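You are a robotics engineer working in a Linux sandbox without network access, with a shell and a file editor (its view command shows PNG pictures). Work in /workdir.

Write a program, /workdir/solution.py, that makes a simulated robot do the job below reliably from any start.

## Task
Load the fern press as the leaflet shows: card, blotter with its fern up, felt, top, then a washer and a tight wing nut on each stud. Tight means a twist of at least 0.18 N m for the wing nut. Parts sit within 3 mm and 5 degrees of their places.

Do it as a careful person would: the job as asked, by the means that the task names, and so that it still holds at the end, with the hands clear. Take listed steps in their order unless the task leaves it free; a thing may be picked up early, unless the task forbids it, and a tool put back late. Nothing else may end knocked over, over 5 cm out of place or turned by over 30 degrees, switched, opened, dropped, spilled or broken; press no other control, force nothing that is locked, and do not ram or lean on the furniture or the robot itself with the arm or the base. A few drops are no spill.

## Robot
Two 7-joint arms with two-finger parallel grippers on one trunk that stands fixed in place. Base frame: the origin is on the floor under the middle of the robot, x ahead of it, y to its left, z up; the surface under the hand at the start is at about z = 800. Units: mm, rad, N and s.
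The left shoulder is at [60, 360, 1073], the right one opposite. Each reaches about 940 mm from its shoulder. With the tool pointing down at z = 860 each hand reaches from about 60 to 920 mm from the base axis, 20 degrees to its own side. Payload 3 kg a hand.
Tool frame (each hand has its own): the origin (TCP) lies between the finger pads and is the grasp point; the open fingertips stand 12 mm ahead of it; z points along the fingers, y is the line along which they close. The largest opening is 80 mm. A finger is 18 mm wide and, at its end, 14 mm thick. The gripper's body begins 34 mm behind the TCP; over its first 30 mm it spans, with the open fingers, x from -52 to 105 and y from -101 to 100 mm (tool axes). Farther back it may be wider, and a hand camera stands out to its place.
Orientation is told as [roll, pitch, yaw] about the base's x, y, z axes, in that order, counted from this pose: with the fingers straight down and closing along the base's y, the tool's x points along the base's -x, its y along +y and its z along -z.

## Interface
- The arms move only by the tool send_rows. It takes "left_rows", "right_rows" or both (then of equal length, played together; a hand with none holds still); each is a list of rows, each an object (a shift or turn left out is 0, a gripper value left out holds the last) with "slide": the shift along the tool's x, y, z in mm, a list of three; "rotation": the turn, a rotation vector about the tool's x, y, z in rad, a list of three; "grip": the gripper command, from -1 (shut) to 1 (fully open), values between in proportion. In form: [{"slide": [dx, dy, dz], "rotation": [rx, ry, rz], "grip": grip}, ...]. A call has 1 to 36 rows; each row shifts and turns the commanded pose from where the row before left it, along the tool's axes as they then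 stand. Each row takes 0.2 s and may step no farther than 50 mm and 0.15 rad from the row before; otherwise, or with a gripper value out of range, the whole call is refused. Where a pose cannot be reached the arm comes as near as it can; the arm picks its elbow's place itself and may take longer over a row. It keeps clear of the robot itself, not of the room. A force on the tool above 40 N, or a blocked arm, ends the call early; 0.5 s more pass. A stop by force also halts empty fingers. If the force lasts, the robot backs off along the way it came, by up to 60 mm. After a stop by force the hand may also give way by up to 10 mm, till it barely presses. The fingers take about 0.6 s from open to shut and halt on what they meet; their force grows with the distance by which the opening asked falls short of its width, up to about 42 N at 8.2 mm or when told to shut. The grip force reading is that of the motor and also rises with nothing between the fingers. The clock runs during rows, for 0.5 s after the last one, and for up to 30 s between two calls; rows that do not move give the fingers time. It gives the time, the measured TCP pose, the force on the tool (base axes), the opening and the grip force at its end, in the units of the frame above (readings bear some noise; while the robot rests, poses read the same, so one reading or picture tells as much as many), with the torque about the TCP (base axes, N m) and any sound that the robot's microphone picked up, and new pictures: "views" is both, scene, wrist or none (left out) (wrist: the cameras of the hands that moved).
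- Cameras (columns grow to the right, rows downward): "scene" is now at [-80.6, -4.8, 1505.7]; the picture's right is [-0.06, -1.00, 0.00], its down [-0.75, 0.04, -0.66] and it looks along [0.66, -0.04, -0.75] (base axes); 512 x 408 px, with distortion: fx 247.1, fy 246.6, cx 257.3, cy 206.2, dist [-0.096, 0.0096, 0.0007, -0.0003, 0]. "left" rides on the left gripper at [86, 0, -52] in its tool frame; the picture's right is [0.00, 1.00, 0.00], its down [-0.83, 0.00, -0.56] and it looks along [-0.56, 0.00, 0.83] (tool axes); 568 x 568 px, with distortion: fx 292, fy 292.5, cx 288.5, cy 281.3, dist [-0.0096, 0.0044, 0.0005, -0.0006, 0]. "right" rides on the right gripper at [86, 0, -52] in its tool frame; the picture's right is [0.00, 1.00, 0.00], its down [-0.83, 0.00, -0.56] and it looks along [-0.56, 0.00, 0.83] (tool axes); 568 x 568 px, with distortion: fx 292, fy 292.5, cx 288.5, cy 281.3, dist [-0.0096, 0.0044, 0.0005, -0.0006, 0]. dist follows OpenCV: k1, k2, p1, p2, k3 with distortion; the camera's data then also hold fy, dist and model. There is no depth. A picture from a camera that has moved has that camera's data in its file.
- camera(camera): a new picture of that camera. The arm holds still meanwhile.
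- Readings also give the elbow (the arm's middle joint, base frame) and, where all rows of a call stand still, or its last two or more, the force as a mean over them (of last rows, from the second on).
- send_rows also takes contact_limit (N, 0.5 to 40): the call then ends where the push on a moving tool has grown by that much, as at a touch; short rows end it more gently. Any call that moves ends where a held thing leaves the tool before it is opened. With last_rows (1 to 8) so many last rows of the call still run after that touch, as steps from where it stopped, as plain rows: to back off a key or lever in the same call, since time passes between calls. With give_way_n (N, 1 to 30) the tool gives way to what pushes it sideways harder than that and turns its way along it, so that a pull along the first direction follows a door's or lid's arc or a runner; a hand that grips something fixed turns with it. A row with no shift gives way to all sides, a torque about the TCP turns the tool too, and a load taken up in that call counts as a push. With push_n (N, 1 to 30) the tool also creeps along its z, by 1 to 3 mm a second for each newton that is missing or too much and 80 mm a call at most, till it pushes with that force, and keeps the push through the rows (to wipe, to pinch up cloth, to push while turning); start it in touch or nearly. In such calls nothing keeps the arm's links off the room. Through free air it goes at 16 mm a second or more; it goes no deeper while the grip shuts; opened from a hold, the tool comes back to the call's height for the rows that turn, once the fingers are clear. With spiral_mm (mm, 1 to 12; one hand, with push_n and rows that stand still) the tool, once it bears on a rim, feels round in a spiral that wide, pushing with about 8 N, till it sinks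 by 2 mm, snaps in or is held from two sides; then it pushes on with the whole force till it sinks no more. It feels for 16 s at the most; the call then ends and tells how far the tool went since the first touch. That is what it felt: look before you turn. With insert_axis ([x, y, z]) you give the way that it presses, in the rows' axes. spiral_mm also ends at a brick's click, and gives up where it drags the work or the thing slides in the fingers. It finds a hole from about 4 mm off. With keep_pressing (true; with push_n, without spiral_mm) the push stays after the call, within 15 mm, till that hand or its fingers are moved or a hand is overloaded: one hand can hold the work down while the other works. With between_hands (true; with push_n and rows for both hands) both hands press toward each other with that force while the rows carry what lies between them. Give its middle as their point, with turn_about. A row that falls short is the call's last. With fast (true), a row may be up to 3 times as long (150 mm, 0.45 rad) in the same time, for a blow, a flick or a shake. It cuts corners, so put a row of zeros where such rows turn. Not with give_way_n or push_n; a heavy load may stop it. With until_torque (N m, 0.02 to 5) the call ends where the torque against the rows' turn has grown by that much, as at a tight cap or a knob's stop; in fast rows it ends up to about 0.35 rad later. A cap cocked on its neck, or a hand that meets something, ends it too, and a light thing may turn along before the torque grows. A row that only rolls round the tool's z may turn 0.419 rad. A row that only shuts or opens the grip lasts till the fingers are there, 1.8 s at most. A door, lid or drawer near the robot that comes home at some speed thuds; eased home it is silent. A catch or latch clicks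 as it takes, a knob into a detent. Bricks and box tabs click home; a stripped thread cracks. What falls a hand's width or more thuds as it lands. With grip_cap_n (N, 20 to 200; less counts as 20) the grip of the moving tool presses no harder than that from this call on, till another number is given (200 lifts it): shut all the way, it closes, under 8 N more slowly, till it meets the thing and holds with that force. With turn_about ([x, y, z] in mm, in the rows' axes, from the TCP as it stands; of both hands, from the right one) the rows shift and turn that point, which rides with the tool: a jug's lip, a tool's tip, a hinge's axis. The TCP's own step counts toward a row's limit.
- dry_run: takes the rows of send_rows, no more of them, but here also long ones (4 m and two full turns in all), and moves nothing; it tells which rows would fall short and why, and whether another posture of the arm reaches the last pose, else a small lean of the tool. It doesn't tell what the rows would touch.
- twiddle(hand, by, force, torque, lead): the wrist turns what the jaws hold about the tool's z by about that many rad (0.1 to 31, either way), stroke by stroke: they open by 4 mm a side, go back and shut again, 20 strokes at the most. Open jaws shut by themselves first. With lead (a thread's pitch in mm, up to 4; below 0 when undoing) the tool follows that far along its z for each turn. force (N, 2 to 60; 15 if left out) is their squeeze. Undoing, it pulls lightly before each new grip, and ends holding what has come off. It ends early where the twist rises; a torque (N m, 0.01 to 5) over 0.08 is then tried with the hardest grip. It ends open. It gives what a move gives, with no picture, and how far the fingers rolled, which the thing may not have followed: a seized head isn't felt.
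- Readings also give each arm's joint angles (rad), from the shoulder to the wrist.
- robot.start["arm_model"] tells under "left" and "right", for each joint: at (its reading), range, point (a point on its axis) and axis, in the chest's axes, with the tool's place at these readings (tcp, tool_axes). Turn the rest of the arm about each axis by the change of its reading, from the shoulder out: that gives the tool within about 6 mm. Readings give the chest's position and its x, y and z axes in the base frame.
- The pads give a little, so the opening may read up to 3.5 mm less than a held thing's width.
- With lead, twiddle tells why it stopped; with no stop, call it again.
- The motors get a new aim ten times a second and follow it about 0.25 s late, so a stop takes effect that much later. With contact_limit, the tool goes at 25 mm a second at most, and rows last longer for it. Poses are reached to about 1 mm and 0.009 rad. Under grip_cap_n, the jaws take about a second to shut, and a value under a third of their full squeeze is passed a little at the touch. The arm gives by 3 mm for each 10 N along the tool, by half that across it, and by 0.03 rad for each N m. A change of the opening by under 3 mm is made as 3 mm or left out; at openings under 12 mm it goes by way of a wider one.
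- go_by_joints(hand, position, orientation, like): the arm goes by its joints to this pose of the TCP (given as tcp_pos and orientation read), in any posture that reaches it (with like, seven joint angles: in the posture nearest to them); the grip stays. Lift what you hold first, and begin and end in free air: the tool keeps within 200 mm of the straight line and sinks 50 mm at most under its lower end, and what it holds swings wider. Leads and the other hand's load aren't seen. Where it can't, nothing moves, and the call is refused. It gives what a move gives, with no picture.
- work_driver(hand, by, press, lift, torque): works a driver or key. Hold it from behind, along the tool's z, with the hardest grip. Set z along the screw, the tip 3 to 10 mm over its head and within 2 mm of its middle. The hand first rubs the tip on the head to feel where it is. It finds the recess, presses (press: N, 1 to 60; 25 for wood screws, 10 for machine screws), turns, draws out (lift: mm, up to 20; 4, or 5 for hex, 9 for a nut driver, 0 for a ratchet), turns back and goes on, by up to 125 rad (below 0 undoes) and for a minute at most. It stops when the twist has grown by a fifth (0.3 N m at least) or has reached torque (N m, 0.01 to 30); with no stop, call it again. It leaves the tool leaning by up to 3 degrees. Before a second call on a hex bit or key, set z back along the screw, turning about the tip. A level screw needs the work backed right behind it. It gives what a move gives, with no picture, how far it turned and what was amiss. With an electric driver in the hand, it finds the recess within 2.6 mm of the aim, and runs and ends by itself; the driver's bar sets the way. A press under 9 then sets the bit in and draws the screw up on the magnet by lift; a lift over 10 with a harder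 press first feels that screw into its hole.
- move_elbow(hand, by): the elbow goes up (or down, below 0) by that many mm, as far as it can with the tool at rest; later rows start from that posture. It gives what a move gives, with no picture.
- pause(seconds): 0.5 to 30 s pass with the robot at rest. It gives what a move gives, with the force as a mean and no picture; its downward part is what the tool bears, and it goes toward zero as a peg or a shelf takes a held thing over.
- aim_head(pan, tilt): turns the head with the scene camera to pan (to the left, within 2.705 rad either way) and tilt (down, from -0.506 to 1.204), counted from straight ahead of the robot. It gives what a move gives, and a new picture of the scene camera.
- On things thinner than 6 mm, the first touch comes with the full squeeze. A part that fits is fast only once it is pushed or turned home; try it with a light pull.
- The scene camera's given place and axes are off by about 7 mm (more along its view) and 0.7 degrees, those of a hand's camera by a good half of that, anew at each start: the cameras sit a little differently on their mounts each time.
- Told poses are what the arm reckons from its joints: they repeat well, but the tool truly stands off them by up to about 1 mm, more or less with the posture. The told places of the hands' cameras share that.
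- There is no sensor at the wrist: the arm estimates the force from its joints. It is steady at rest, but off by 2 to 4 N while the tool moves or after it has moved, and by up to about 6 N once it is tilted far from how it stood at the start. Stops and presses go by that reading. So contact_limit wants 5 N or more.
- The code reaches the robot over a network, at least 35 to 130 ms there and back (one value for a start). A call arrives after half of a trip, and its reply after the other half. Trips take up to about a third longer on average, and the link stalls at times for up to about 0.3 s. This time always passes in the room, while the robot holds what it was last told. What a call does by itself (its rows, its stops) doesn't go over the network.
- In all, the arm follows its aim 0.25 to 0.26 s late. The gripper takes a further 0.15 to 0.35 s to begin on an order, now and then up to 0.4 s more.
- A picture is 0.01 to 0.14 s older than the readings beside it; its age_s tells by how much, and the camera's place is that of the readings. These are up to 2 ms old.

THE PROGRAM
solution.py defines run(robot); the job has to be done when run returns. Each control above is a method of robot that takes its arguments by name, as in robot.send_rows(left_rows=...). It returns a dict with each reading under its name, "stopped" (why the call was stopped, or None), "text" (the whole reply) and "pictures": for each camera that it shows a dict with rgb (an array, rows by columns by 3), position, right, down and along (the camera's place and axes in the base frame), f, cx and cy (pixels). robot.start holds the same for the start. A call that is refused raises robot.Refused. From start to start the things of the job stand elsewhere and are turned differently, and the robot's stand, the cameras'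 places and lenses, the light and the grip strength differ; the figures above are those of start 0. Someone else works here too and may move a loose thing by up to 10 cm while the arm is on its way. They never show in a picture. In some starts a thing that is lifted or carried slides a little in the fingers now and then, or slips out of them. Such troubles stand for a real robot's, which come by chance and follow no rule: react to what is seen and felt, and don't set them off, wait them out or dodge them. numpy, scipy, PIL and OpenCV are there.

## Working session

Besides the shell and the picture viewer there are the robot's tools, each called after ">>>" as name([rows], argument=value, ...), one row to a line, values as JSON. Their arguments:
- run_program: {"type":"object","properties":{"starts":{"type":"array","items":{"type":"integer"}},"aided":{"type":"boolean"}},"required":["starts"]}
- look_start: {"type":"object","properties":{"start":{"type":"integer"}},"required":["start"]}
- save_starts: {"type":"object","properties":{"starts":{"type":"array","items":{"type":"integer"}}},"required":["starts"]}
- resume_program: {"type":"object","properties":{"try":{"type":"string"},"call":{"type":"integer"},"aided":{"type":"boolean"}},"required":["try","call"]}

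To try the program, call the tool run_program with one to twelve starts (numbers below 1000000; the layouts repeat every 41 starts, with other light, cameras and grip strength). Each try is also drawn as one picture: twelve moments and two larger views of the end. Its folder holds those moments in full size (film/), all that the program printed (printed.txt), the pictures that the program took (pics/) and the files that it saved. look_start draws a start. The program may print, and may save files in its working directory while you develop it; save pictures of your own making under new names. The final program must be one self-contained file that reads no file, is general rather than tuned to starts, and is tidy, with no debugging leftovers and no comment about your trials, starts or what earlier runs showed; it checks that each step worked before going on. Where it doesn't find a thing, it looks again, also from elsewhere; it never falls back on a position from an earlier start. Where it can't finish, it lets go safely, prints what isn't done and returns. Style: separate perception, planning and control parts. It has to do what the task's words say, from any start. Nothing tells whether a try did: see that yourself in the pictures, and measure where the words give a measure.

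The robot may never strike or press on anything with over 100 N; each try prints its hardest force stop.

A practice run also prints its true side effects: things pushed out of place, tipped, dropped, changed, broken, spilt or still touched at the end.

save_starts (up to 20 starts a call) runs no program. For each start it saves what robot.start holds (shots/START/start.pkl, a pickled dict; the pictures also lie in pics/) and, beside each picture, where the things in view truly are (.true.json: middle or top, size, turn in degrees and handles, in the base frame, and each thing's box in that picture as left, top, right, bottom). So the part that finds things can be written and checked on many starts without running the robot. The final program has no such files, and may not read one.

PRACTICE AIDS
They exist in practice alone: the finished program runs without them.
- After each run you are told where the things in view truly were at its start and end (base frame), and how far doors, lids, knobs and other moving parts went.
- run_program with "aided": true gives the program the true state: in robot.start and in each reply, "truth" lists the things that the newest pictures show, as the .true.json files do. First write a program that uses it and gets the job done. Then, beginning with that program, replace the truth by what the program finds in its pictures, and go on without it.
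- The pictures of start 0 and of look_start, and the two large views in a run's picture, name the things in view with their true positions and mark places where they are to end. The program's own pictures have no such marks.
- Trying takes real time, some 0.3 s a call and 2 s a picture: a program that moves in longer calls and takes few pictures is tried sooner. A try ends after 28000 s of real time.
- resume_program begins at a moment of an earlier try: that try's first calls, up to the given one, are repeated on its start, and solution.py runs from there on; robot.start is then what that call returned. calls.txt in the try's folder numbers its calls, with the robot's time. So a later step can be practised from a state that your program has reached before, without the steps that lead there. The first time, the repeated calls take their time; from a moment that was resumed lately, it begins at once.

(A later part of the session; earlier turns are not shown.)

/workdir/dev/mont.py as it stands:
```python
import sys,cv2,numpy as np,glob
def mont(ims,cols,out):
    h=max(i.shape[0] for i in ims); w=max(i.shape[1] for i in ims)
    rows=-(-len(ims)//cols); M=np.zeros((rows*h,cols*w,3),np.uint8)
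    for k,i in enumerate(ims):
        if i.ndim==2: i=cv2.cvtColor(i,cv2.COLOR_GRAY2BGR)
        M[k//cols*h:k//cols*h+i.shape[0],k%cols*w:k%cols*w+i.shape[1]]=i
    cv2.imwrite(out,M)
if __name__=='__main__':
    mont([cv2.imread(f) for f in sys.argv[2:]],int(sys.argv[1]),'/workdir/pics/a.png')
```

```bash
cd /workdir; cat src/f_control.py
```

```text
# =============================================================================
# Control
# =============================================================================

TURN_STEP, ROLL_STEP = 0.145, 0.32          # of one row


class Setback(Exception):
    """A step did not work out; the job may look again and retry it."""


class Link:
    """Passes calls to the robot and keeps its newest readings."""

    def __init__(self, robot):
        self.robot = robot
        self.readings = dict(robot.start)

    def call(self, control, **arguments):
        try:
            reply = getattr(self.robot, control)(**arguments)
        except self.robot.Refused as refusal:
            raise Setback(f"{control} was refused: {refusal}") from None
        self.readings.update(reply)
        return reply


class Arm:
    """Moves one hand through poses given in the base frame."""

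    def __init__(self, link, name):
        self.link, self.name = link, name
        self.model = ArmModel(link.readings, name)
        self.aim = self.pose            # where the last row left the commanded pose
        self.held = None                # pose of what it carries, in the tool frame
        self.parted = None              # where its last load was when it left the hand

    def reading(self, what):
        return np.array(self.link.readings[f"{self.name}_{what}"], float)

    @property
    def pose(self):
        axes = Rotation.from_euler("xyz", self.reading("orientation")).as_matrix()
        return Pose(self.reading("tcp_pos"), axes @ TOOL_DOWN)

    @property
    def opening(self):
        return float(self.reading("opening"))

    @property
    def force(self):
        return self.reading("ft_force")

    @property
    def roll(self):
        return self.reading("joint angles")[6]

    def play(self, poses, opening=None, **options):
        """One row for each pose. Returns why the robot stopped early, or None."""
        for first in range(0, len(poses), 36):
            batch, rows, last = poses[first:first + 36], [], self.aim
            for pose in batch:
                rows.append({"slide": last.local(pose.p).tolist(),
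                             "rotation": turn_vector(last.R.T @ pose.R).round(7).tolist()})
                last = pose
            if opening is not None:
                rows[:2][-1]["grip"] = float(np.clip(opening / 40 - 1, -1, 1))
            stopped = self.link.call("send_rows", **{f"{self.name}_rows": rows}, **options)["stopped"]
            self.aim = last
            if self.held and (opening or self.opening < 1 or "left the tool" in str(stopped)):
                self.parted, self.held = self.pose @ self.held, None
            if stopped or np.linalg.norm(self.pose.p - last.p) > 12:
                self.aim = self.pose
                return stopped or "the pose is out of reach"
        return None

    def route(self, goals, step):
        """Poses one row apart along straight lines through the goals."""
        poses, begin = [], self.aim
        yaw = self.model.unwound_yaw(begin, self.roll)
        for goal in goals:
            swing, (swing_end, yaw_end) = swing_and_yaw(begin.R)[0], swing_and_yaw(goal.R)
            spin = wrap(yaw_end - yaw)
            if abs(spin) > 0.3:
                spin = self.model.unwound_yaw(goal) - yaw
            bend = np.linalg.norm(swing_end - swing)
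            rolling = bend < 0.05 and abs(spin) > 0.5       # rows that only roll may turn farther
            turn_rows = 0 if rolling else np.hypot(abs(spin) + 0.5 * bend, bend) / TURN_STEP
            count = int(np.ceil(max(np.linalg.norm(goal.p - begin.p) / step, turn_rows, 1e-6)))
            on_way = np.clip(spin, *vec(-1, 1) * (count * TURN_STEP - bend)) if rolling else spin
            for s in np.arange(1, count + 1) / count:
                axes = turn(swing + s * (swing_end - swing)) @ tool_axes(yaw + s * on_way)
                poses.append(Pose(begin.p + s * (goal.p - begin.p), axes))
            for angle in np.linspace(on_way, spin, int(np.ceil(abs(spin - on_way) / ROLL_STEP)) + 1)[1:]:
                poses.append(Pose(goal.p, turn(swing_end) @ tool_axes(yaw + angle)))
            begin, yaw = goal, yaw + spin
        return poses

    def move(self, *goals, step=45.0, opening=None, rest=0):
        """Through free air; raises a Setback where the hand does not get there."""
        poses = self.route(goals, step)
        loaded = self.held and not opening
        stopped = self.play(poses + poses[-1:] * rest, opening)
        if stopped or (loaded and not self.held):
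            raise Setback(stopped or "the load left the fingers")
        miss = self.pose.p - self.aim.p
        twisted = turn_vector(self.pose.R @ self.aim.R.T)
        share = 1.0 if np.linalg.norm(miss) > 3.5 or np.linalg.norm(twisted) > 0.025 else 0.2
        self.aim = self.aim.turned(share * twisted).shifted(share * miss)

    def probe(self, goal, step=1.0, limit=8.0):
        """Creeps toward the goal; tells whether it touched something on the way."""
        return bool(self.play(self.route([goal], step), contact_limit=limit))

    def grip(self, opening, force=None):
        """Sets the opening and waits for the fingers; returns the opening reached."""
        options = {} if force is None else {"grip_cap_n": force}
        self.play([self.aim], opening, **options)
        return self.opening

    def settle(self, goal, within=0.3, rounds=7):
        """Corrects the aim till the measured place is the goal's; the joints move in coarse steps."""
        self.play(self.route([goal], 10))
        for round_number in range(rounds):
            miss = goal.p - self.pose.p
            if np.linalg.norm(miss * (1, 1, 0.3)) < within + 0.03 * round_number:
                break
            self.play([self.aim.shifted(0.7 * miss / max(1, np.linalg.norm(miss) / 2))])


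SIDES = {"left": 1, "right": -1}
PARK, READY = vec(330, 640, 1130), vec(480, 130, 1110)      # of the left hand
WING_CLEARANCE = 44.0           # an opening at which the fingers pass a nut's wings
STOP_TORQUE = 0.4               # the twist asked for, plus what the reading may be off by
HOLDING_FORCE = 14.0


class Hand(Arm):
    """An arm with its camera, at work in the workplace."""

    def __init__(self, link, name):
        super().__init__(link, name)
        self.camera, self.side, self.place = Camera(), SIDES[name], None
        self.source = None              # the grasp by which it took its load

    def view(self):
        picture = self.link.call("camera", camera=self.name)["pictures"][self.name]
        screens = self.place.screens() if self.place else ()
        return View(picture, self.camera, self.pose, self.opening, screens)

    def travel(self, goal, **options):
        """Up, across and down."""
        load = 2.4 * self.held.p[2] if self.held else 0
        heights = travel_heights(self.place, self.aim, goal, load)
        corners = [pose.at_height(height) for pose, height in zip((self.aim, goal), heights) if pose.p[2] < height]
        self.move(*corners, goal, **options)

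    @property
    def skew(self):
        """The twist of the upper arm, which creeps up as the wrist rolls to and fro."""
        return abs(self.reading("joint angles")[2])

    def resting_pose(self, point):
        return Pose(point * (1, self.side, 1), tool_axes(-self.side * 45 * DEG))

    @property
    def parked(self):
        return np.linalg.norm(self.aim.p - self.resting_pose(PARK).p) < 30

    def swing_to(self, point):
        """High over the table by the joints, which also sets the elbow upright."""
        rest = self.resting_pose(point)
        with contextlib.suppress(Setback):
            self.link.call("go_by_joints", hand=self.name, position=rest.p.tolist(),
                           orientation=[0, 0, swing_and_yaw(rest.R)[1]], like=self.model.solve(rest)[0].tolist())
            self.aim = self.pose

    def park(self):
        if self.place is None:
            self.move(self.aim.at_height(PARK[2]), self.resting_pose(PARK))
        elif not self.parked:
            self.travel(self.resting_pose(PARK))
        if self.skew > 0.8 and not self.held:
            self.swing_to(PARK)

    def get_ready(self):
        if not self.held and (self.parked or self.skew > 1.2):
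            if not self.parked:
                self.travel(self.resting_pose(READY))
            self.swing_to(READY)

    def look(self, target, distance, yaw=0.0, lean=0.0):
        self.travel(viewpoint(self.place, self.model, target, distance, yaw, lean), rest=1,
                    opening=None if self.held else 80)
        return self.view()

    def circle(self, point, last_yaw=None):
        """Views from three sides with the TCP at a point, the newest first."""
        poses, views = viewpoints(self.place, self.model, point, self.side), []
        if poses is None:
            raise Setback("there is no room to look there")
        end = -self.aim.R[:, 0] if last_yaw is None else tool_axes(last_yaw)[:, 0]
        for pose in poses[::1 if poses[2].R[:, 0] @ end > 0 else -1]:
            (self.move if views else self.travel)(pose, rest=1, opening=None if self.held else 80)
            views.append(self.view())
        return views[::-1]

    def can_inspect(self, spot):
        return bool(viewpoints(self.place, self.model, self.place.over(spot), self.side))

    def close_views(self, spot):
        return self.circle(self.place.over(spot))

    def pick(self, grasp, thing, force=200, tolerance=2.0):
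        """Comes down along the fingers and shuts them on a thing."""
        above, near = grasp.pose.at(0, 0, -22), grasp.pose.at(0, 0, -3)
        self.place.failed_grasps.append(grasp.pose)         # till it has worked
        self.grip(grasp.opening)
        self.travel(above)
        if self.probe(near, step=5, limit=10):
            self.move(above)
            raise Setback("the fingers came down on something")
        self.settle(near if grasp.on_floor else grasp.pose, 0.5, 2)
        if grasp.on_floor:
            self.probe(self.aim.shifted(-UP * 8))
            self.play([self.aim.shifted(-UP * 0.8)])
        held = self.pose.inverse() @ thing
        halted = self.play([self.aim], 0, grip_cap_n=force)
        if halted or self.opening < 1 or abs(self.opening + 1.2 - grasp.width) > tolerance:
            self.grip(grasp.opening)
            self.move(above)
            raise Setback("the fingers missed")
        self.held, self.source = held, grasp
        self.place.failed_grasps.pop()

    def scoop(self, opening, poses):
        """Passes the lower finger under the edge of a sheet and raises it."""
        self.place.failed_grasps.append(poses[1])
        self.move(poses[0].at_height(self.aim.p[2] + 50), poses[0].shifted(UP * 25), opening=opening)
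        if self.probe(poses[0], step=3) or self.probe(poses[1], step=2):
            self.move(poses[0].shifted(UP * 3), step=5)
            raise Setback("the fingers came down on something")
        self.move(*poses[1:], step=4)

    def nudge(self, stroke):
        self.travel(stroke[0].shifted(UP * 10), opening=NUDGE_OPENING)
        self.settle(stroke[0], 0.25, 4)
        for _ in range(2):
            self.move(self.aim.shifted(stroke[1].p - self.pose.p), step=2)
        self.move(stroke[0])

    def set_down(self, pose, opening):
        self.travel(pose.shifted(UP * 20))
        if not self.probe(pose.shifted(UP * 3), step=4):
            self.probe(pose.shifted(-UP * 8))
        self.grip(opening)
        self.move(self.aim.shifted(UP * 24), step=12)

    def let_go(self):
        """Puts its load back where it was taken, or opens from what it grips on the press."""
        if self.held:
            self.set_down(self.source.pose, self.source.opening)
        elif 1 < self.opening < 25:
            self.grip(self.opening + 17)

    def touch(self, pose):
        """Sets the shut fingertips on what is at about that pose."""
        self.grip(0, 200)
        self.travel(pose.shifted(UP * 10))
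        if not self.probe(pose.shifted(-UP * 10), step=2):
            raise Setback("the fingertips met nothing")

    def bear_down(self, force):
        """Keeps pressing straight down till the hand is moved again."""
        self.play([self.aim] * 10, push_n=force, insert_axis=(-self.aim.R[2]).tolist(), keep_pressing=True)
        self.aim = self.pose

    def screw_stroke(self, nut, end_yaw, step):
        """Turns a gripped nut clockwise up to a yaw. Returns its new pose and whether it locked."""
        yaw = swing_and_yaw(self.aim.R)[1]
        angle = (yaw - end_yaw) % (2 * np.pi)
        begin, gap = self.aim.p, max(nut.p[2] - self.place.nut_seat, 0)

        def sunk(turned):
            return -UP * min(PITCH * turned / (2 * np.pi), gap)

        angles = np.linspace(0, angle, int(np.ceil(angle / step)) + 1)[1:]
        stopped = self.play([Pose(begin + sunk(a), tool_axes(yaw - a)) for a in angles], until_torque=STOP_TORQUE)
        turned = (yaw - swing_and_yaw(self.pose.R)[1] + 0.1) % (2 * np.pi) - 0.1
        print(f"stroke {turned/DEG:.0f}/{angle/DEG:.0f} op {self.opening}", self.pose.p - nut.p, self.force, f"T {self.reading('torque')[2]}")  # DEV
        if stopped and "torque" not in stopped:
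            raise Setback(stopped)
        slip = min(step, turned) if stopped else 0      # the fingers run on for about a row
        return Pose.level(nut.p + sunk(turned), yaw - turned + slip), bool(stopped)

    def regrip(self, nut):
        """Opens, rolls back around the nut and shuts on its boss again."""
        if self.opening < WING_CLEARANCE - 3:
            self.grip(WING_CLEARANCE)
        self.settle(stroke_grasp(nut, self.place.outward(self.side)), 0.7, 2)
        if abs(self.grip(0, 200) + 1.2 - 2 * BOSS_RADIUS) > 2.5:
            self.grip(WING_CLEARANCE)
            raise Setback("the fingers missed the nut's boss")
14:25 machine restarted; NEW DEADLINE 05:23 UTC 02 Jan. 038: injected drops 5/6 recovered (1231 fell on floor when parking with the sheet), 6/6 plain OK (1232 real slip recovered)
```

```bash
cd /workdir; sed -n 400,700p src/g_job.py; cat dev/faults.py dev/sheets.py dev/after1.py dev/wrap.py dev/verify.py dev/ed.py; ls runs | tail -30
```

```text
        hand.settle(place.base.at(0, 0, STUD_HEIGHT + 4) @ hand.held.inverse())
        hand.probe(hand.aim.at_height(seat.p[2] - 5), step=2)
        if hand.pose.p[2] > seat.p[2] + 3:
            raise Setback("the top did not go over the studs")
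        hand.grip(45)

    # ---- small parts

    def slide_press(self, goal):
        """By the handle of its top."""
        hand, place = self.take(self.hands["left"]), self.place
        for play in (1.5, 2, 2.5, 3):
            self.find_base(hand)
            if flat_distance(place.base.p, goal.p) < play and abs(wrap(place.base.yaw - goal.yaw)) < play * DEG:
                return
            hand.pick(handle_grasp(place.deck.at(0, 0, -TOP_THICKNESS)), place.base, tolerance=3)
            tool, hand.held = goal.at_height(place.base.p[2]) @ hand.held.inverse(), None
            hand.move(tool, step=4)
            hand.grip(45)
            place.base = goal
        raise Setback("the press does not slide to its place")

    def make_room(self, part):
        goal = press_aside(self.place, part)
        if goal is None:
            self.place.failed_grasps.clear()
            raise Setback("there is no room to take the part")
        self.slide_press(goal)

    def free_stud(self, hand, taken):
        """The first one round the front of the press from the far corner on the hand's side."""
        return min(STUD_NUMBERS - set(taken), key=lambda number: hand.side * bearing(STUDS[number]) % (2 * np.pi))

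    def pinpoint_stud(self, hand, number):
        """The stud's tip as this hand reckons it, and the last view of it."""
        place = self.place
        stud = place.stud(number)
        views = hand.circle(stud((0, 0, STUD_HEIGHT + 30)), place.outward(hand.side) + np.pi / 2)
        return sure(fit_stud(views, place.stack_height + 5, stud), "stud")((0, 0, STUD_HEIGHT)), views[0]

    def check_held(self, hand, view, shape, rim_height):
        """Allows for a part that has slid in the fingers, and puts back one that has tipped."""
        play = max(TIP + rim_height - hand.held.p[2] - 1, 0)
        body = find_held(view, shape, hand.held, play)
        shift = (view.tool.local(body.pose.p) - hand.held.p) * (1, 0, 1)
        print(f"[{len(LOG)-1}] held {body.match:.2f} tilt {body.pose.tilt/DEG:.0f}", hand.held.p, shift)  # DEV
        if body.match > GOOD_MATCH and body.pose.tilt > 18 * DEG:
            hand.let_go()
            raise Setback("the part tipped in the fingers")
        if body.match > GOOD_MATCH:
            hand.held = hand.held.shifted(likely_slide(hand.held, shift, play))

    def lower_onto_stud(self, hand, tip, depth):
        """Feels for the stud with the hole of the held part."""
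        axes, hole = tool_axes(swing_and_yaw(hand.aim.R)[1]), hand.held.p
        for offset in FEELING_OFFSETS:
            hand.settle(Pose(tip + UP * 2.5 - axes @ hole, axes).at(*offset, 0))
            hand.probe(hand.aim.shifted(-UP * (2.5 + depth)), step=1.3)
            print("on stud", (hand.pose(hole) - tip) @ axes)  # DEV
            if not hand.held:
                raise Setback("the part left the fingers")
            if hand.pose(hole)[2] < tip[2] - 6:
                return
            hand.move(hand.aim.shifted(UP * 4))
        raise Setback("the hole did not go over the stud")

    # ---- washers

    def load_washer(self):
        place = self.place
        if len(place.washers) + len(place.washer_on) < len(STUDS):
            self.find_washer()
            return
        hand = self.pick_washer()
        number = self.free_stud(hand, place.washer_on)
        tip, view = self.pinpoint_stud(hand, number)
        self.check_held(hand, view, WASHER, WASHER_THICKNESS)
        self.lower_onto_stud(hand, tip, 9)
        hand.grip(30)
        hand.move(hand.aim.shifted(UP * 35), step=15, rest=1, opening=50)
        seat = Pose(tip).at_height(place.deck.p[2])
        sure(locate([hand.view()], WASHER, seat, 1.5, 0, (1, 1, 1, 0, 0, 0)), "washer on its stud", 0.45)
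        place.washer_on.add(number)

    def find_washer(self):
        place = self.place
        seen = [pose.p for pose in place.washers + list(map(place.stud, place.washer_on))]
        seen += [nut((x, 0, z)) for nut in place.nuts for x, z in ((0, 4), (-8, 12), (8, 12))]
        for spot in self.sweep(washer_spots):
            if all(flat_distance(spot, old) > 12 for old in seen):
                seen.append(spot)
                if self.inspect_washer(spot):
                    return
        raise Setback("a washer is missing")

    def inspect_washer(self, spot):
        """Looks closely for a washer near a spot and notes it; returns its pose or None."""
        place = self.place
        body = fit_washer(self.take(self.hand_for(spot)).close_views(spot), spot)
        print(f"[{len(LOG)-1}] washer {body.match:.2f}", place.board.local(body.pose.p), f"tilt {body.pose.tilt/DEG:.0f}")  # DEV
        place.washers = [pose for pose in place.washers if flat_distance(pose.p, spot) > 9]
        if body.match < 0.65 or any(flat_distance(body.pose.p, old.p) < 5 for old in place.washers):
            return None
        number = place.stud_under(body.pose.p)
        if number is None:
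            place.washers.append(body.pose)
        else:
            place.washer_on.add(number)
        return body.pose

    def pick_washer(self):
        """Takes the outermost washer on the side that is served next, once it lies flat and free."""
        place = self.place
        side = np.sign(STUDS[min(STUD_NUMBERS - place.washer_on)][1])
        spot = max(place.washers, key=lambda pose: side * place.board.local(pose.p)[1]).p
        for _ in range(5):
            hand, washer = self.hand_for(spot), self.inspect_washer(spot)
            if washer not in place.washers:
                raise Setback("the washer is not where it was looked for")
            grasp = washer_grasp(place, washer, hand.model)
            if grasp is None:
                self.free_washer(hand, washer)
                continue
            hand.pick(grasp, washer)
            place.washers.remove(washer)
            hand.move(hand.aim.shifted(UP * 12), step=6)
            if washer.tilt < 8 * DEG and abs(hand.held.p[0]) < 5:
                hand.held = Pose(hand.held.p * (1, 0, 1), TOOL_DOWN)
                return hand
            pose = lay_down_pose(place, hand.held(WASHER.points), 0, grasp.opening, hand.model, hand.side) or grasp.pose
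            spot = pose(hand.held.p)
            hand.set_down(pose, grasp.opening)
        raise Setback("the washer can't be taken")

    def free_washer(self, hand, washer):
        nut = next((nut for nut in self.place.nuts if flat_distance(nut.p, washer.p) < 50), None)
        if nut and not press_aside(self.place, washer):
            self.inspect_nut(self.turn_nut(hand, nut, may_stand=False))
        else:
            self.make_room(washer)

    # ---- nuts

    def load_nut(self):
        place = self.place
        if len(place.nuts) + len(place.nut_on) < len(STUDS):
            if not self.find_nuts():
                raise Setback("a nut is missing")
            return
        hand = self.pick_nut()
        number = self.free_stud(hand, place.nut_on)
        tip, view = self.pinpoint_stud(hand, number)
        self.check_held(hand, view, NUT, BOSS_HEIGHT)
        self.lower_onto_stud(hand, tip, 10)
        nut, outward = hand.pose @ hand.held, place.outward(hand.side)
        hand.held, place.nut_on[number] = None, nut
        hand.play([Pose(hand.aim.p, tool_axes(outward + np.pi / 2))])
        nut, _ = hand.screw_stroke(nut, outward - np.pi / 2, 0.4)
        hand.regrip(nut)
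        place.nut_on[number], _ = hand.screw_stroke(nut, outward, 0.4)
        hand.grip(WING_CLEARANCE)

    def find_nuts(self):
        """Looks around till all nuts are known; tells whether they are."""
        place, self.swept = self.place, True
        seen = [pose(NUT_MIDDLE) for pose in place.nuts + list(place.nut_on.values())]
        for spot in self.sweep(brass_spots):
            if all(flat_distance(spot, old) > 20 for old in seen):
                nut = self.inspect_nut(spot)
                seen += [spot, nut(NUT_MIDDLE)] if nut else [spot]
            if len(place.nuts) + len(place.nut_on) >= len(STUDS):
                return True
        return False

    def inspect_nut(self, spot):
        """Looks closely for a nut near a spot and notes it; returns its pose or None."""
        place = self.place
        body = fit_nut(self.take(self.hand_for(spot)).close_views(spot), spot)
        print(f"[{len(LOG)-1}] nut {body.match:.2f}", place.board.local(body.pose.p), f"tilt {body.pose.tilt/DEG:.0f} roll {np.arcsin(body.pose.R[2,0])/DEG:.0f}")  # DEV
        gone = [spot, body.pose(NUT_MIDDLE)]
        place.nuts = [pose for pose in place.nuts if min(flat_distance(pose(NUT_MIDDLE), p) for p in gone) > 9]
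        if body.match < GOOD_MATCH:
            return None
        number = place.stud_under(body.pose.p)
        if number is None or body.pose.tilt > 15 * DEG:
            place.nuts.append(body.pose)
        else:
            place.nut_on[number] = body.pose
        return body.pose

    def pick_nut(self):
        """Takes a nut upright by its boss, after turning it over as often as that needs."""
        place = self.place
        nuts = sorted(place.nuts, key=lambda pose: flat_distance(pose.p, place.base.p))
        spot = next((nut for nut in nuts if nut_grasp(place, nut, self.hand_for(nut.p).model)), nuts[0])(NUT_MIDDLE)
        for _ in range(6):
            hand, nut = self.hand_for(spot), self.inspect_nut(spot)
            if nut not in place.nuts:
                raise Setback("the nut is not where it was looked for")
            grasp = boss_grasp(place, nut, hand.model) if nut.tilt < 10 * DEG else None
            if grasp:
                hand.pick(grasp, nut)
                hand.held = Pose(hand.held.p * (1, 0, 1), TOOL_DOWN)
                place.nuts.remove(nut)
                return hand
            spot = self.turn_nut(hand, nut)
        raise Setback("the nut does not stand up")

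    def turn_nut(self, hand, nut, may_stand=True):
        """Stands a nut on the press top if that can be done, else brings it where there is room.

        Returns where its middle should then be.
        """
        place = self.place
        grasp = nut_grasp(place, nut, hand.model)
        if grasp is None:
            self.make_room(nut)
            return nut(NUT_MIDDLE)
        hand.pick(grasp, nut, force=20, tolerance=np.inf)
        place.nuts.remove(nut)
        hand.move(hand.aim.at(0, 0, -25), step=10, rest=1)
        view = hand.view()
        body = fit([view], NUT, [view.tool @ hand.held], (2, 2, 2, 0.3, 0.2, 0.3), True)[0]
        print(f"[{len(LOG)-1}] nut in hand {body.match:.2f} op {hand.opening}/{grasp.width:.1f} lean {standing_lean(hand.held)/DEG:.0f} -> {standing_lean(view.tool.inverse() @ body.pose)/DEG:.0f}")  # DEV
        if body.match > GOOD_MATCH:
            hand.held = view.tool.inverse() @ body.pose
        opening = hand.opening + 8 if body.match > GOOD_MATCH else WING_CLEARANCE
        means = opening, hand.model, hand.side
        pose = ((may_stand and stand_up_pose(place, hand.held, *means))
                or lay_down_pose(place, hand.held(NUT.points), lying_lean(hand.held), *means) or grasp.pose)
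        spot = (pose @ hand.held)(NUT_MIDDLE)
        hand.set_down(pose, opening)
        return spot

    # ---- tightening

    def tighten_side(self):
        """One hand bears on the top's edge, since the press would spin before a nut is tight."""
        place = self.place
        loose = STUD_NUMBERS - place.tight
        hand = self.hands[place.side_of(place.stud(max(loose)).p)]
        holder = self.take(self.other(hand))
        self.find_base(holder)
        holder.touch(holding_pose(place, holder.side))
        for number in loose:
            if STUDS[number][1] * hand.side > 0:
                holder.bear_down(HOLDING_FORCE)
                print("hold", holder.pose.p - holding_pose(place, holder.side).p, holder.force)  # DEV
                self.tighten(hand, number)
                print("hold", holder.pose.p - holding_pose(place, holder.side).p, holder.force)  # DEV
                place.tight.add(number)
        hand.park()

    def inspect_mounted_nut(self, hand, number):
        place = self.place
        spot = place.stud(number).at_height(place.nut_seat + 3)(NUT_MIDDLE)
        body = fit_nut(hand.close_views(spot), spot)
        print(f"[{len(LOG)-1}] mounted {body.match:.2f}", body.pose.p - place.stud(number).at_height(place.nut_seat).p, f"tilt {body.pose.tilt/DEG:.0f} yaw {body.pose.yaw/DEG%180:.0f}")  # DEV
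        if body.match < GOOD_MATCH or body.pose.tilt > 15 * DEG or flat_distance(body.pose.p, spot) > 14:
            del place.nut_on[number]
            raise Setback("a nut is not on its stud")
        return Pose.level(body.pose.p, body.pose.yaw)

    def tighten(self, hand, number):
        """Runs a nut down till it locks on its washer, and again from a fresh grip."""
        place, outward = self.place, self.place.outward(hand.side)
        nut = self.inspect_mounted_nut(hand, number)
        hand.grip(WING_CLEARANCE)
        hand.travel(stroke_grasp(nut, outward).shifted(UP * 5))
        locked = False
        for _ in range(28):
            before = nut
            hand.regrip(nut)
            step = 0.06 if locked else 0.15 if nut.p[2] < place.nut_seat + 0.5 else 0.4
            nut, locked = hand.screw_stroke(nut, outward - np.pi / 2, step)
            if locked and abs(wrap(nut.yaw - before.yaw, np.pi)) < 15 * DEG and step < 0.1:
                break
        hand.grip(WING_CLEARANCE)
        if not locked or nut.p[2] > place.nut_seat + 1.5:
            raise Setback("the nut does not get tight on its washer")

    def straighten_press(self):
        self.slide_press(self.place.home)
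        self.straight = True


def run(robot):
    job = Job(robot)
    try:
        job.run()
    finally:
        job.finish()
_pass = Job.pass_sheet; _pick = Job.pick_sheet; _done = set()
def _mode(self): return {(475, 0): 'A', (475, -150): 'A', (675, 0): 'B', (575, 0): 'R', (625, 0): 'M', (525, 0): 'L', (625, -100): 'R', (575, -50): 'M', (625, -50): 'L'}.get(tuple(int(round(x / 25) * 25) for x in self.place.home.p[:2]))
def _pass_fault(self, giver, name, way, expected):
    m = _mode(self)
    if giver.name in _done or not (m == 'A' or (m == 'R') == (giver.name == 'right') and m in ('R', 'M', 'L')): return _pass(self, giver, name, way, expected)
    _done.add(giver.name)
    self.other(giver).travel((expected @ SHEET_IN_HAND.inverse()).at(0, 60, -85), opening=36)
    if m == 'M':
        poses = giver.route(way, 35); giver.play(poses[:3]); giver.play(poses[3:], 12)
    else:
        giver.move(*way, step=35, rest=1)
        if m != 'A': giver.grip(12)
    giver.play([giver.aim] * 5)
    raise Setback('INJECTED ' + m)
def _pick_fault(self, hand, name):
    _pick(self, hand, name)
    if _mode(self) == 'B': self.fern_down = False
Job.pass_sheet, Job.pick_sheet = _pass_fault, _pick_fault
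_os2 = Job.open_stages
Job.open_stages = lambda self: {} if 'blotter' in self.place.stack else _os2(self)
SETBACKS_IN_A_ROW, TIME_LIMIT = 4, 420
_stages = Job.open_stages
def _few(self): return {k: v for k, v in _stages(self).items() if k.startswith(("find the press", "lay", "put the top"))}
Job.open_stages = _few
_ff = find_fern
def find_fern(view, sheet):
    f = _ff(view, sheet); print('  fern', f and (f.R[:, 0].round(2).tolist(), f.R[:, 2].round(2).tolist()), 'warmth', round(float(warmth_of(view, sheet)), 2)); return f
_ss = Job.shut_on_sheet
def _shut(self, hand, name, middle):
    _ss(self, hand, name, middle); print('  shut', hand.name, hand.opening, hand.held.p, [h.force for h in self.hands.values()])
Job.shut_on_sheet = _shut
def _after(robot):
    job = Job.me
    if job.place.tight == STUD_NUMBERS and SECOND:
        print('SECOND PASS'); job.place.tight -= set(SECOND); job.straight = False; job.run(); job.finish()
    hand = job.hands['left']; hand.look(job.place.deck.p, 200); hand.look(job.place.deck.p, 200, -np.pi/2, 35*DEG); hand.park()
SECOND = (2, 3)


# ---- development logging
import pickle, sys, time, traceback
LOG = []
def _caller(skip=()):
    f = sys._getframe(2); names = []
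    while f and len(names) < 2:
        n = f.f_code.co_name
        if n not in ('view', 'look', 'circle', 'call', 'attempt', '<listcomp>', '<lambda>', 'play', 'move', 'travel', '_view', '_call') + skip: names.append(n)
        f = f.f_back
    return '<'.join(names)
def _instrument():
    call = Link.call
    def _call(self, c, **k):
        r = call(self, c, **k); Link.now = self.readings["clock"]; Link.n = getattr(Link, 'n', 0) + 1
        x = [l[:150] for l in r['text'].split('\n') if not l.startswith(('left_', 'right_', 'clock', 'chest', 'head', 'stops so far', 'taken', 'left joints', 'right joints')) and 'changed by as much' not in l]
        if x: print('   !!', _caller(), x)
        if c == 'camera':
            pic = dict(r['pictures'][k['camera']]); pic['png'] = cv2.imencode('.png', pic.pop('rgb'))[1]
            job = getattr(Job, 'me', None); h = k['camera']
            cam = job.hands[h].camera if job and h in job.hands else None
            LOG.append(dict(tag=_caller(), n=Link.n, cam=h, pic=pic, truth=r.get('truth'), mount=cam and dict(cam.mount.pose.__dict__), gains=cam and cam.gains,
                            place=_dump(job.place) if job and job.place else None,
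                            read={a: b for a, b in self.readings.items() if a not in ('pictures', 'arm_model', 'truth')}))
        return r
    Link.call = _call
    g = globals(); old = g['sure']
    def sure2(body, what, *a, **k):
        if body is not None: print(f'  [{len(LOG)-1}] {what} {body.match:.2f}', body.pose.p, f'yaw {body.pose.yaw/DEG:.1f} tilt {body.pose.tilt/DEG:.1f}')
        return old(body, what, *a, **k)
    g['sure'] = sure2
    import builtins
    T0 = time.time()
    g['print'] = lambda *a, **k: builtins.print(f"{getattr(Link,'now',0):.0f}s r{time.time()-T0:.0f} #{getattr(Link,'n',0)}", *a, **k)
    init = Job.__init__
    def init2(self, robot): Job.me = None; init(self, robot); Job.me = self
    Job.__init__ = init2
def _dump(x):
    if isinstance(x, Pose): return {'POSE': (x.p.copy(), x.R.copy())}
    if isinstance(x, Workplace): return _dump(x.__dict__)
    if isinstance(x, dict): return {k: _dump(v) for k, v in x.items()}
    if isinstance(x, (list, tuple, set)): return type(x)(_dump(v) for v in x)
    return x
def _load(x):
    if isinstance(x, dict): return Pose(*x['POSE']) if 'POSE' in x else {k: _load(v) for k, v in x.items()}
    if isinstance(x, (list, tuple, set)): return type(x)(_load(v) for v in x)
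    return x
_run = run
def run(robot):
    np.set_printoptions(suppress=True, linewidth=200, precision=1)
    real = sys.stdout; sys.stdout = open('out.txt', 'w', buffering=1); t0 = time.time()
    _instrument()
    for part in (globals().get('_main', _run), globals().get('_after')):
        try: part and part(robot)
        except Exception: traceback.print_exc(limit=-4, file=sys.stdout)
    print('END real', round(time.time() - t0), 'cpu', round(time.process_time()), 'pictures', len(LOG))
    pickle.dump(LOG, open('log.pkl', 'wb')); sys.stdout = real
import sys, glob, json, os, numpy as np, cv2
def rows(run):
    fs = sorted(glob.glob(f'runs/{run}/pics/*.json'), key=lambda f: int(os.path.basename(f).split('_')[0]))
    return [(f[:-5] + '.png', json.load(open(f))) for f in fs]
def groups(run):
    r = rows(run)
    # inspections of a laid sheet: right camera, after left (watcher) pictures, till the next rack view
    out, cur, seen_left = [], None, False
    for f, j in r:
        n = int(os.path.basename(f).split('_')[0])
        if n < 41: continue
        if 'left' in f:
            if cur: out.append(cur); cur = None
            seen_left = True
        elif 'right' in f and seen_left:
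            if j['along'][0] > 0.45 and j['position'][2] < 1010 and (cur is None or np.linalg.norm(np.subtract(j['position'], cur[1]['position'])) < 15):
                cur = (f, j)
            else:
                if cur: out.append(cur); cur = None
                seen_left = False
        if len(out) == 3: break
    return out + [r[-1]]
if __name__ == '__main__':
    ims = []
    for run in sys.argv[1:]:
        g = groups(run); row = []
        for f, j in g:
            im = cv2.imread(f)[110:440, 104:474].copy()
            cv2.putText(im, run[-4:] + ' ' + os.path.basename(f), (4, 16), 0, 0.5, (0, 0, 255), 1)
            row.append(im)
        ims.append(np.hstack(row))
    cv2.imwrite('pics/' + os.environ.get('OUT', 'ver') + '.png', np.vstack(ims))
def sub(f,a,b,n=1):
    f='/workdir/src/'+{'A':'a_geometry','B':'b_vision','C':'c_parts','N':'c_xnuts','K':'d_kin','P':'e_plan','F':'f_control','J':'g_job'}[f]+'.py'
    s=open(f).read(); assert a in s,(f,a); open(f,'w').write(s.replace(a,b,n))
def between(f,a,b,new):
    f='/workdir/src/'+{'A':'a_geometry','B':'b_vision','C':'c_parts','N':'c_xnuts','K':'d_kin','P':'e_plan','F':'f_control','J':'g_job'}[f]+'.py'
    s=open(f).read(); i=s.index(a); j=s.index(b,i+1) if b else len(s); open(f,'w').write(s[:i]+new+s[j:])
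A,B,C,N,K,P,F,J='ABCNKPFJ'
035_start1203
035_start1204
035_start1205
035_start1206
035_start1207
035_start1208
035_start1209
035_start1210
035_start1211
036_start1200
036_start1203
036_start1207
037_start1226
037_start1230
037_start1231
037_start1233
037_start1234
037_start1235
038_start1217
038_start1218
038_start1225
038_start1228
038_start1230
038_start1231
038_start1232
038_start1235
038_start1237
038_start1238
038_start1239
038_start1243
```

```bash
cd /workdir; cat lg.sh; ls runs/038_start1231; cat runs/038_start1231/out.txt | cut -c1-220; cat dev/off.py
```

```text
#!/bin/bash
# lg.sh RUN [from-pattern] : compact log after the top is on
f=/workdir/runs/$1/out.txt
awk -v p="${2:- nut [01]\\\\.}" 'f||$0~p{f=1;print}' $f | sed -E 's/ r[0-9]+ / /; s/ +/ /g; s/Setback while trying to [a-z ]*:/SB/; s/; the commanded.*//; s/ tilt 0.0$//; s/\[ /[/g' | cut -c1-${W:-130}
calls.txt
film.png
log.pkl
out.txt
printed.txt
solution.py
26s r33 #12   [3] press base 0.00 [624.9   0.3 810. ] yaw -0.1 tilt 0.0
44s r53 #21   [7] press base 0.00 [625.    0.4 809.1] yaw -0.3 tilt 0.0
44s r61 #21   [7] press base 0.93 [625.1   0.3 810. ] yaw -0.0 tilt 0.0
57s r75 #30   [11] card 0.86 [ 695.2 -215.   880. ] yaw 137.9 tilt 90.1
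60s r79 #32   [12] card 0.88 [ 695.3 -215.   879.6] yaw 112.4 tilt 90.1
63s r83 #34   shut right 3.8 [-0.2 -0.  51.9] [array([1.2, 1.9, 0.1]), array([ 2.5, -0.1, -0.4])]
78s r107 #40   [14] held card 0.84 [646.5   0.4 912.8] yaw -0.0 tilt 32.9
78s r107 #40   [14] press base 0.91 [625.2   0.5 809.9] yaw -0.0 tilt 0.0
81s r112 #42   [15] held card 0.89 [633.2  -0.  874.5] yaw -0.2 tilt 33.0
81s r112 #42   [15] press base 0.90 [625.1   0.8 810.4] yaw -0.3 tilt 0.0
102s r136 #54   [16] press base 0.87 [625.2   0.3 809.8] yaw 0.0 tilt 0.0
102s r136 #54   [16] laid card 0.93 [627.9   0.9 828.1] yaw -0.4 tilt 0.0
114s r147 #65   [17] press base 0.85 [625.1   0.6 810.3] yaw 0.1 tilt 0.0
114s r147 #65   [17] laid card 0.90 [626.8   0.6 828.1] yaw -0.1 tilt 0.0
124s r156 #73   [18] press base 0.90 [624.8   0.4 809.8] yaw 0.2 tilt 0.0
124s r156 #73   [18] laid card 0.87 [624.9   0.2 828.1] yaw -0.1 tilt 0.0
127s r160 #75   [19] blotter 0.92 [ 585.3 -215.   879.7] yaw 142.4 tilt 90.1
127s r160 #75   fern ([-0.0, -0.99, 0.17], [-1.0, 0.0, -0.0]) warmth 0.09
131s r164 #77   [20] blotter 0.95 [ 585.3 -215.   879.9] yaw 146.6 tilt 90.2
134s r167 #79   shut right 3.8 [ 0.4 -0.  52.4] [array([-0.6,  1.5, -0.5]), array([ 1. , -0.9,  0.3])]
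145s r188 #83   [21] offered blotter 0.88 [615.6   0.6 988.2] yaw -89.5 tilt 89.9
150s r198 #86   shut left 3.8 [ 0.2 -0.  51.9] [array([-1. ,  1.4,  1. ]), array([ 1.9, -2. ,  1.8])]
159s r210 #92 Setback while trying to lay the blotter: INJECTED M
167s r217 #95   [22] press base 0.66 [624.9   0.  810.1] yaw 0.1 tilt 0.0
179s r227 #100   [23] press base 0.68 [625.    0.2 810.3] yaw 0.2 tilt 0.0
179s r227 #100   fern ([-0.12, 0.99, 0.0], [0.0, 0.0, 1.0]) warmth 0.01
179s r232 #100   [23] laid blotter 0.56 [619.4   0.9 832.1] yaw 0.4 tilt 0.0
188s r265 #106 [26] strayed 0.90 [ 26.9 -21.7  44.9] tilt 164
201s r308 #112 [29] strayed 0.91 [ 26.9 -21.3  44.5] tilt 164
201s r308 #112   fern ([-0.03, 0.99, -0.17], [0.21, 0.17, 0.96]) warmth 0.01
201s r309 #112 scoop 80 tool in sheet [-52.6   0.   34.2] slope 31
237s r337 #118   shut right 3.1 [ 0.3 -0.  61.1] [array([0. , 0.5, 0.2]), array([ 2.7, -2.4, -0.1])]
252s r362 #125   [31] held blotter 0.73 [643.8  -0.8 919.6] yaw -0.6 tilt 33.0
252s r362 #125   fern None warmth 0.03
252s r362 #125   [31] press base 0.87 [626.7  -0.4 810. ] yaw 1.0 tilt 0.0
252s r362 #125 Setback while trying to lay the blotter: the fern is on the underside
261s r374 #127    !! park<take ['stopped in row 22 (right hand): the held thing left the tool; the commanded pose is now the measured one']
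264s r376 #128    !! swing_to<get_ready ['heard: thud, thud']
266s r379 #130   [32] press base 0.90 [626.   -1.  810.4] yaw 1.1 tilt 0.0
273s r392 #136 [35] strayed 0.60 [40.  -2.9 10.9] tilt 168
285s r422 #142 [38] strayed 0.55 [44.4 -4.9 28.8] tilt 177
308s r445 #148 [41] strayed 0.65 [49.2 -2.7 29.8] tilt 167
322s r473 #154 [44] strayed 0.48 [40.7 -8.4 40.1] tilt 156
345s r496 #160 [47] strayed 0.49 [ -41.2 -382.7    0.9] tilt 139
357s r522 #166 [50] strayed 0.37 [ -54.1 -420.4   52.8] tilt 64
379s r546 #172 [53] strayed 0.65 [41.9  3.1 36.2] tilt 172
390s r571 #178 [56] strayed 0.59 [44.7 -0.9 30.1] tilt 172
413s r593 #184 [59] strayed 0.39 [  85.8 -455.6   82.4] tilt 85
423s r601 #186   [60] press base 0.91 [625.9  -0.7 809.8] yaw 1.1 tilt 0.0
423s r601 #186 Setback while trying to lay the blotter: the blotter is not in the press
432s r608 #188 Not done: lay the blotter, lay the felt, put the top on.
432s r608 #188 Not done: the fern's tip does not point to the right, as it does in the leaflet.
449s r622 #194 END real 622 cpu 137 pictures 63
import sys,pickle,glob,time,os
sys.path.insert(0,'/workdir/dev'); sys.path.insert(0,'/workdir')
from mont import mont
for _f in sorted(glob.glob('/workdir/src/*.py')): exec(compile(open(_f).read(),_f,'exec'))
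np.set_printoptions(suppress=True,linewidth=200,precision=2)
def loadlog(r): return pickle.load(open(f'/workdir/runs/{r}/log.pkl','rb'))
def mkview(e,cams):
    h=e['cam']; tool=None; op=0
    if h!='scene': tool=Pose(e['read'][h+'_tcp_pos'],Rotation.from_euler('xyz',e['read'][h+'_orientation']).as_matrix()@TOOL_DOWN); op=e['read'][h+'_opening']
    v=View(e['pic'],cams[h],tool,op); v.e=e; return v
def draw(v,bodies,zoom=2,around=None,size=None):
    im=cv2.resize(v.e['pic']['rgb'][...,::-1],None,fx=zoom,fy=zoom,interpolation=cv2.INTER_CUBIC).copy()
    for b in bodies:
        P,T=b.shape.seen_from(v.pose.p,b.pose); s=v.shows(P)|(b.pose is v.tool)|b.in_front
        if not s.any(): continue
        n,m,c=v.edges_near(P[s],T[s],1)
        for u,mm,cc in zip(v.project(P[s]),m,c):
            cv2.circle(im,tuple((((u+.5)*zoom-.5)*16).astype(int).tolist()),20,(0,255,0) if abs(mm)<1 and cc>.3 else (0,0,255),-1,cv2.LINE_AA,4)
    if around is not None:
        c=(v.project(np.array(around,float))+.5)*zoom
        im=cv2.getRectSubPix(im,size,tuple(np.round(c)-.5))
    return im
def ortho(v,o,ex,ey,n,m):
    i,j=np.meshgrid(np.arange(n)-n//2,np.arange(m)-m//2)
    uv=v.project(np.asarray(o)+i[...,None]*np.asarray(ex)+j[...,None]*np.asarray(ey)).astype(np.float32)
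    return cv2.remap(v.e['pic']['rgb'][...,::-1].copy(),uv[...,0],uv[...,1],cv2.INTER_CUBIC)
def label(im,t): im=im.copy(); cv2.putText(im,str(t),(3,14),0,.5,(0,0,255),1); return im
def calibrated(s,run=None):
    L=loadlog(run or f'009_start{s}'); cams={h:Camera() for h in('left','right','scene')}
    C=pickle.load(open(f'/workdir/runs/009_start{s}/cal.pkl','rb')); B=Pose(**C[1]).at_height(809.3)
    for h in cams: cams[h].mount.pose=Pose(**C[0][h])
    cal=[mkview(e,cams) for e in (loadlog(f'009_start{s}') if run else L) if e['tag']=='cal']
    if 'balance_colours' in globals(): balance_colours(cal[:4],B); balance_colours(cal[4:],B)
    return L,cams,B,cal
def _load(x):
    if isinstance(x, dict): return Pose(*x['POSE']) if 'POSE' in x else {k: _load(v) for k, v in x.items()}
    if isinstance(x, (list, tuple, set)): return type(x)(_load(v) for v in x)
    return x
class Run:
    """Views of a logged try, with the cameras and the workplace as the program had them."""
    def __init__(s,r): s.name=r; s.L=loadlog(r)
    def tags(s,t): return [i for i,e in enumerate(s.L) if e['tag'].startswith(t)]
    def place(s,i):
        p=Workplace(Pose()); p.__dict__.update(_load(s.L[i]['place'])); return p
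    def __getitem__(s,i):
        e=s.L[i]; h=e['cam']
        if 'rgb' not in e['pic']: e=dict(e,pic=dict(e['pic'],rgb=cv2.imdecode(e['pic']['png'],1)))
        c=Camera(); last=[x for x in s.L if x['cam']==h][-1]
        if last['mount']: c.mount.pose=Pose(**last['mount']); c.gains=last['gains']
        v=mkview(e,{h:c})
        if e['place']: v.screens=s.place(i).screens()
        return v
def out(ims,cols): mont(ims,cols,'/workdir/pics/a.png')
def recal(r):
    """Repeats the survey's calibration on the logged pictures and makes the run use it."""
    cams={h:Camera() for h in ('left','right')}; views=[]; guess=r.place(0).base
    for h in cams:
        own=[r[i] for i in r.tags('survey') if r.L[i]['cam']==h][-4:]
        for v in own: cams[h].gains=v.camera.gains; v.camera=cams[h]; v.mask_own_hand()
        base=calibrate(own,guess); guess=base.pose; views+=own
    board=guess.at(*-np.array(BASE_PLACE)); mat=locate(views,MAT,board,10,DEG,LOOSE_SLACK)
    top=locate(views,TOP,mat.pose.at(*TOP_PLACE),15,2*DEG,LOOSE_SLACK)
    ws=[locate(views[3:]+views[:3],WASHER,mat.pose.at(*at),8,0,(6,6,4,0,0,0)) for at in RAIL_PLACES]
    refine_calibration(views,[base]+[b for b in [mat,top]+ws if b.match>GOOD_MATCH])
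    for h in cams: [x for x in r.L if x['cam']==h][-1]['mount']=dict(cams[h].mount.pose.__dict__)
    return {h:dict(cams[h].mount.pose.__dict__) for h in cams}
def Recal(name,fresh=False):
    r=Run(name); f=f'/workdir/runs/{name}/recal.pkl'
    if fresh or not os.path.exists(f): pickle.dump(recal(r),open(f,'wb'))
    for h,m in pickle.load(open(f,'rb')).items(): [x for x in r.L if x['cam']==h][-1]['mount']=m
    return r
```

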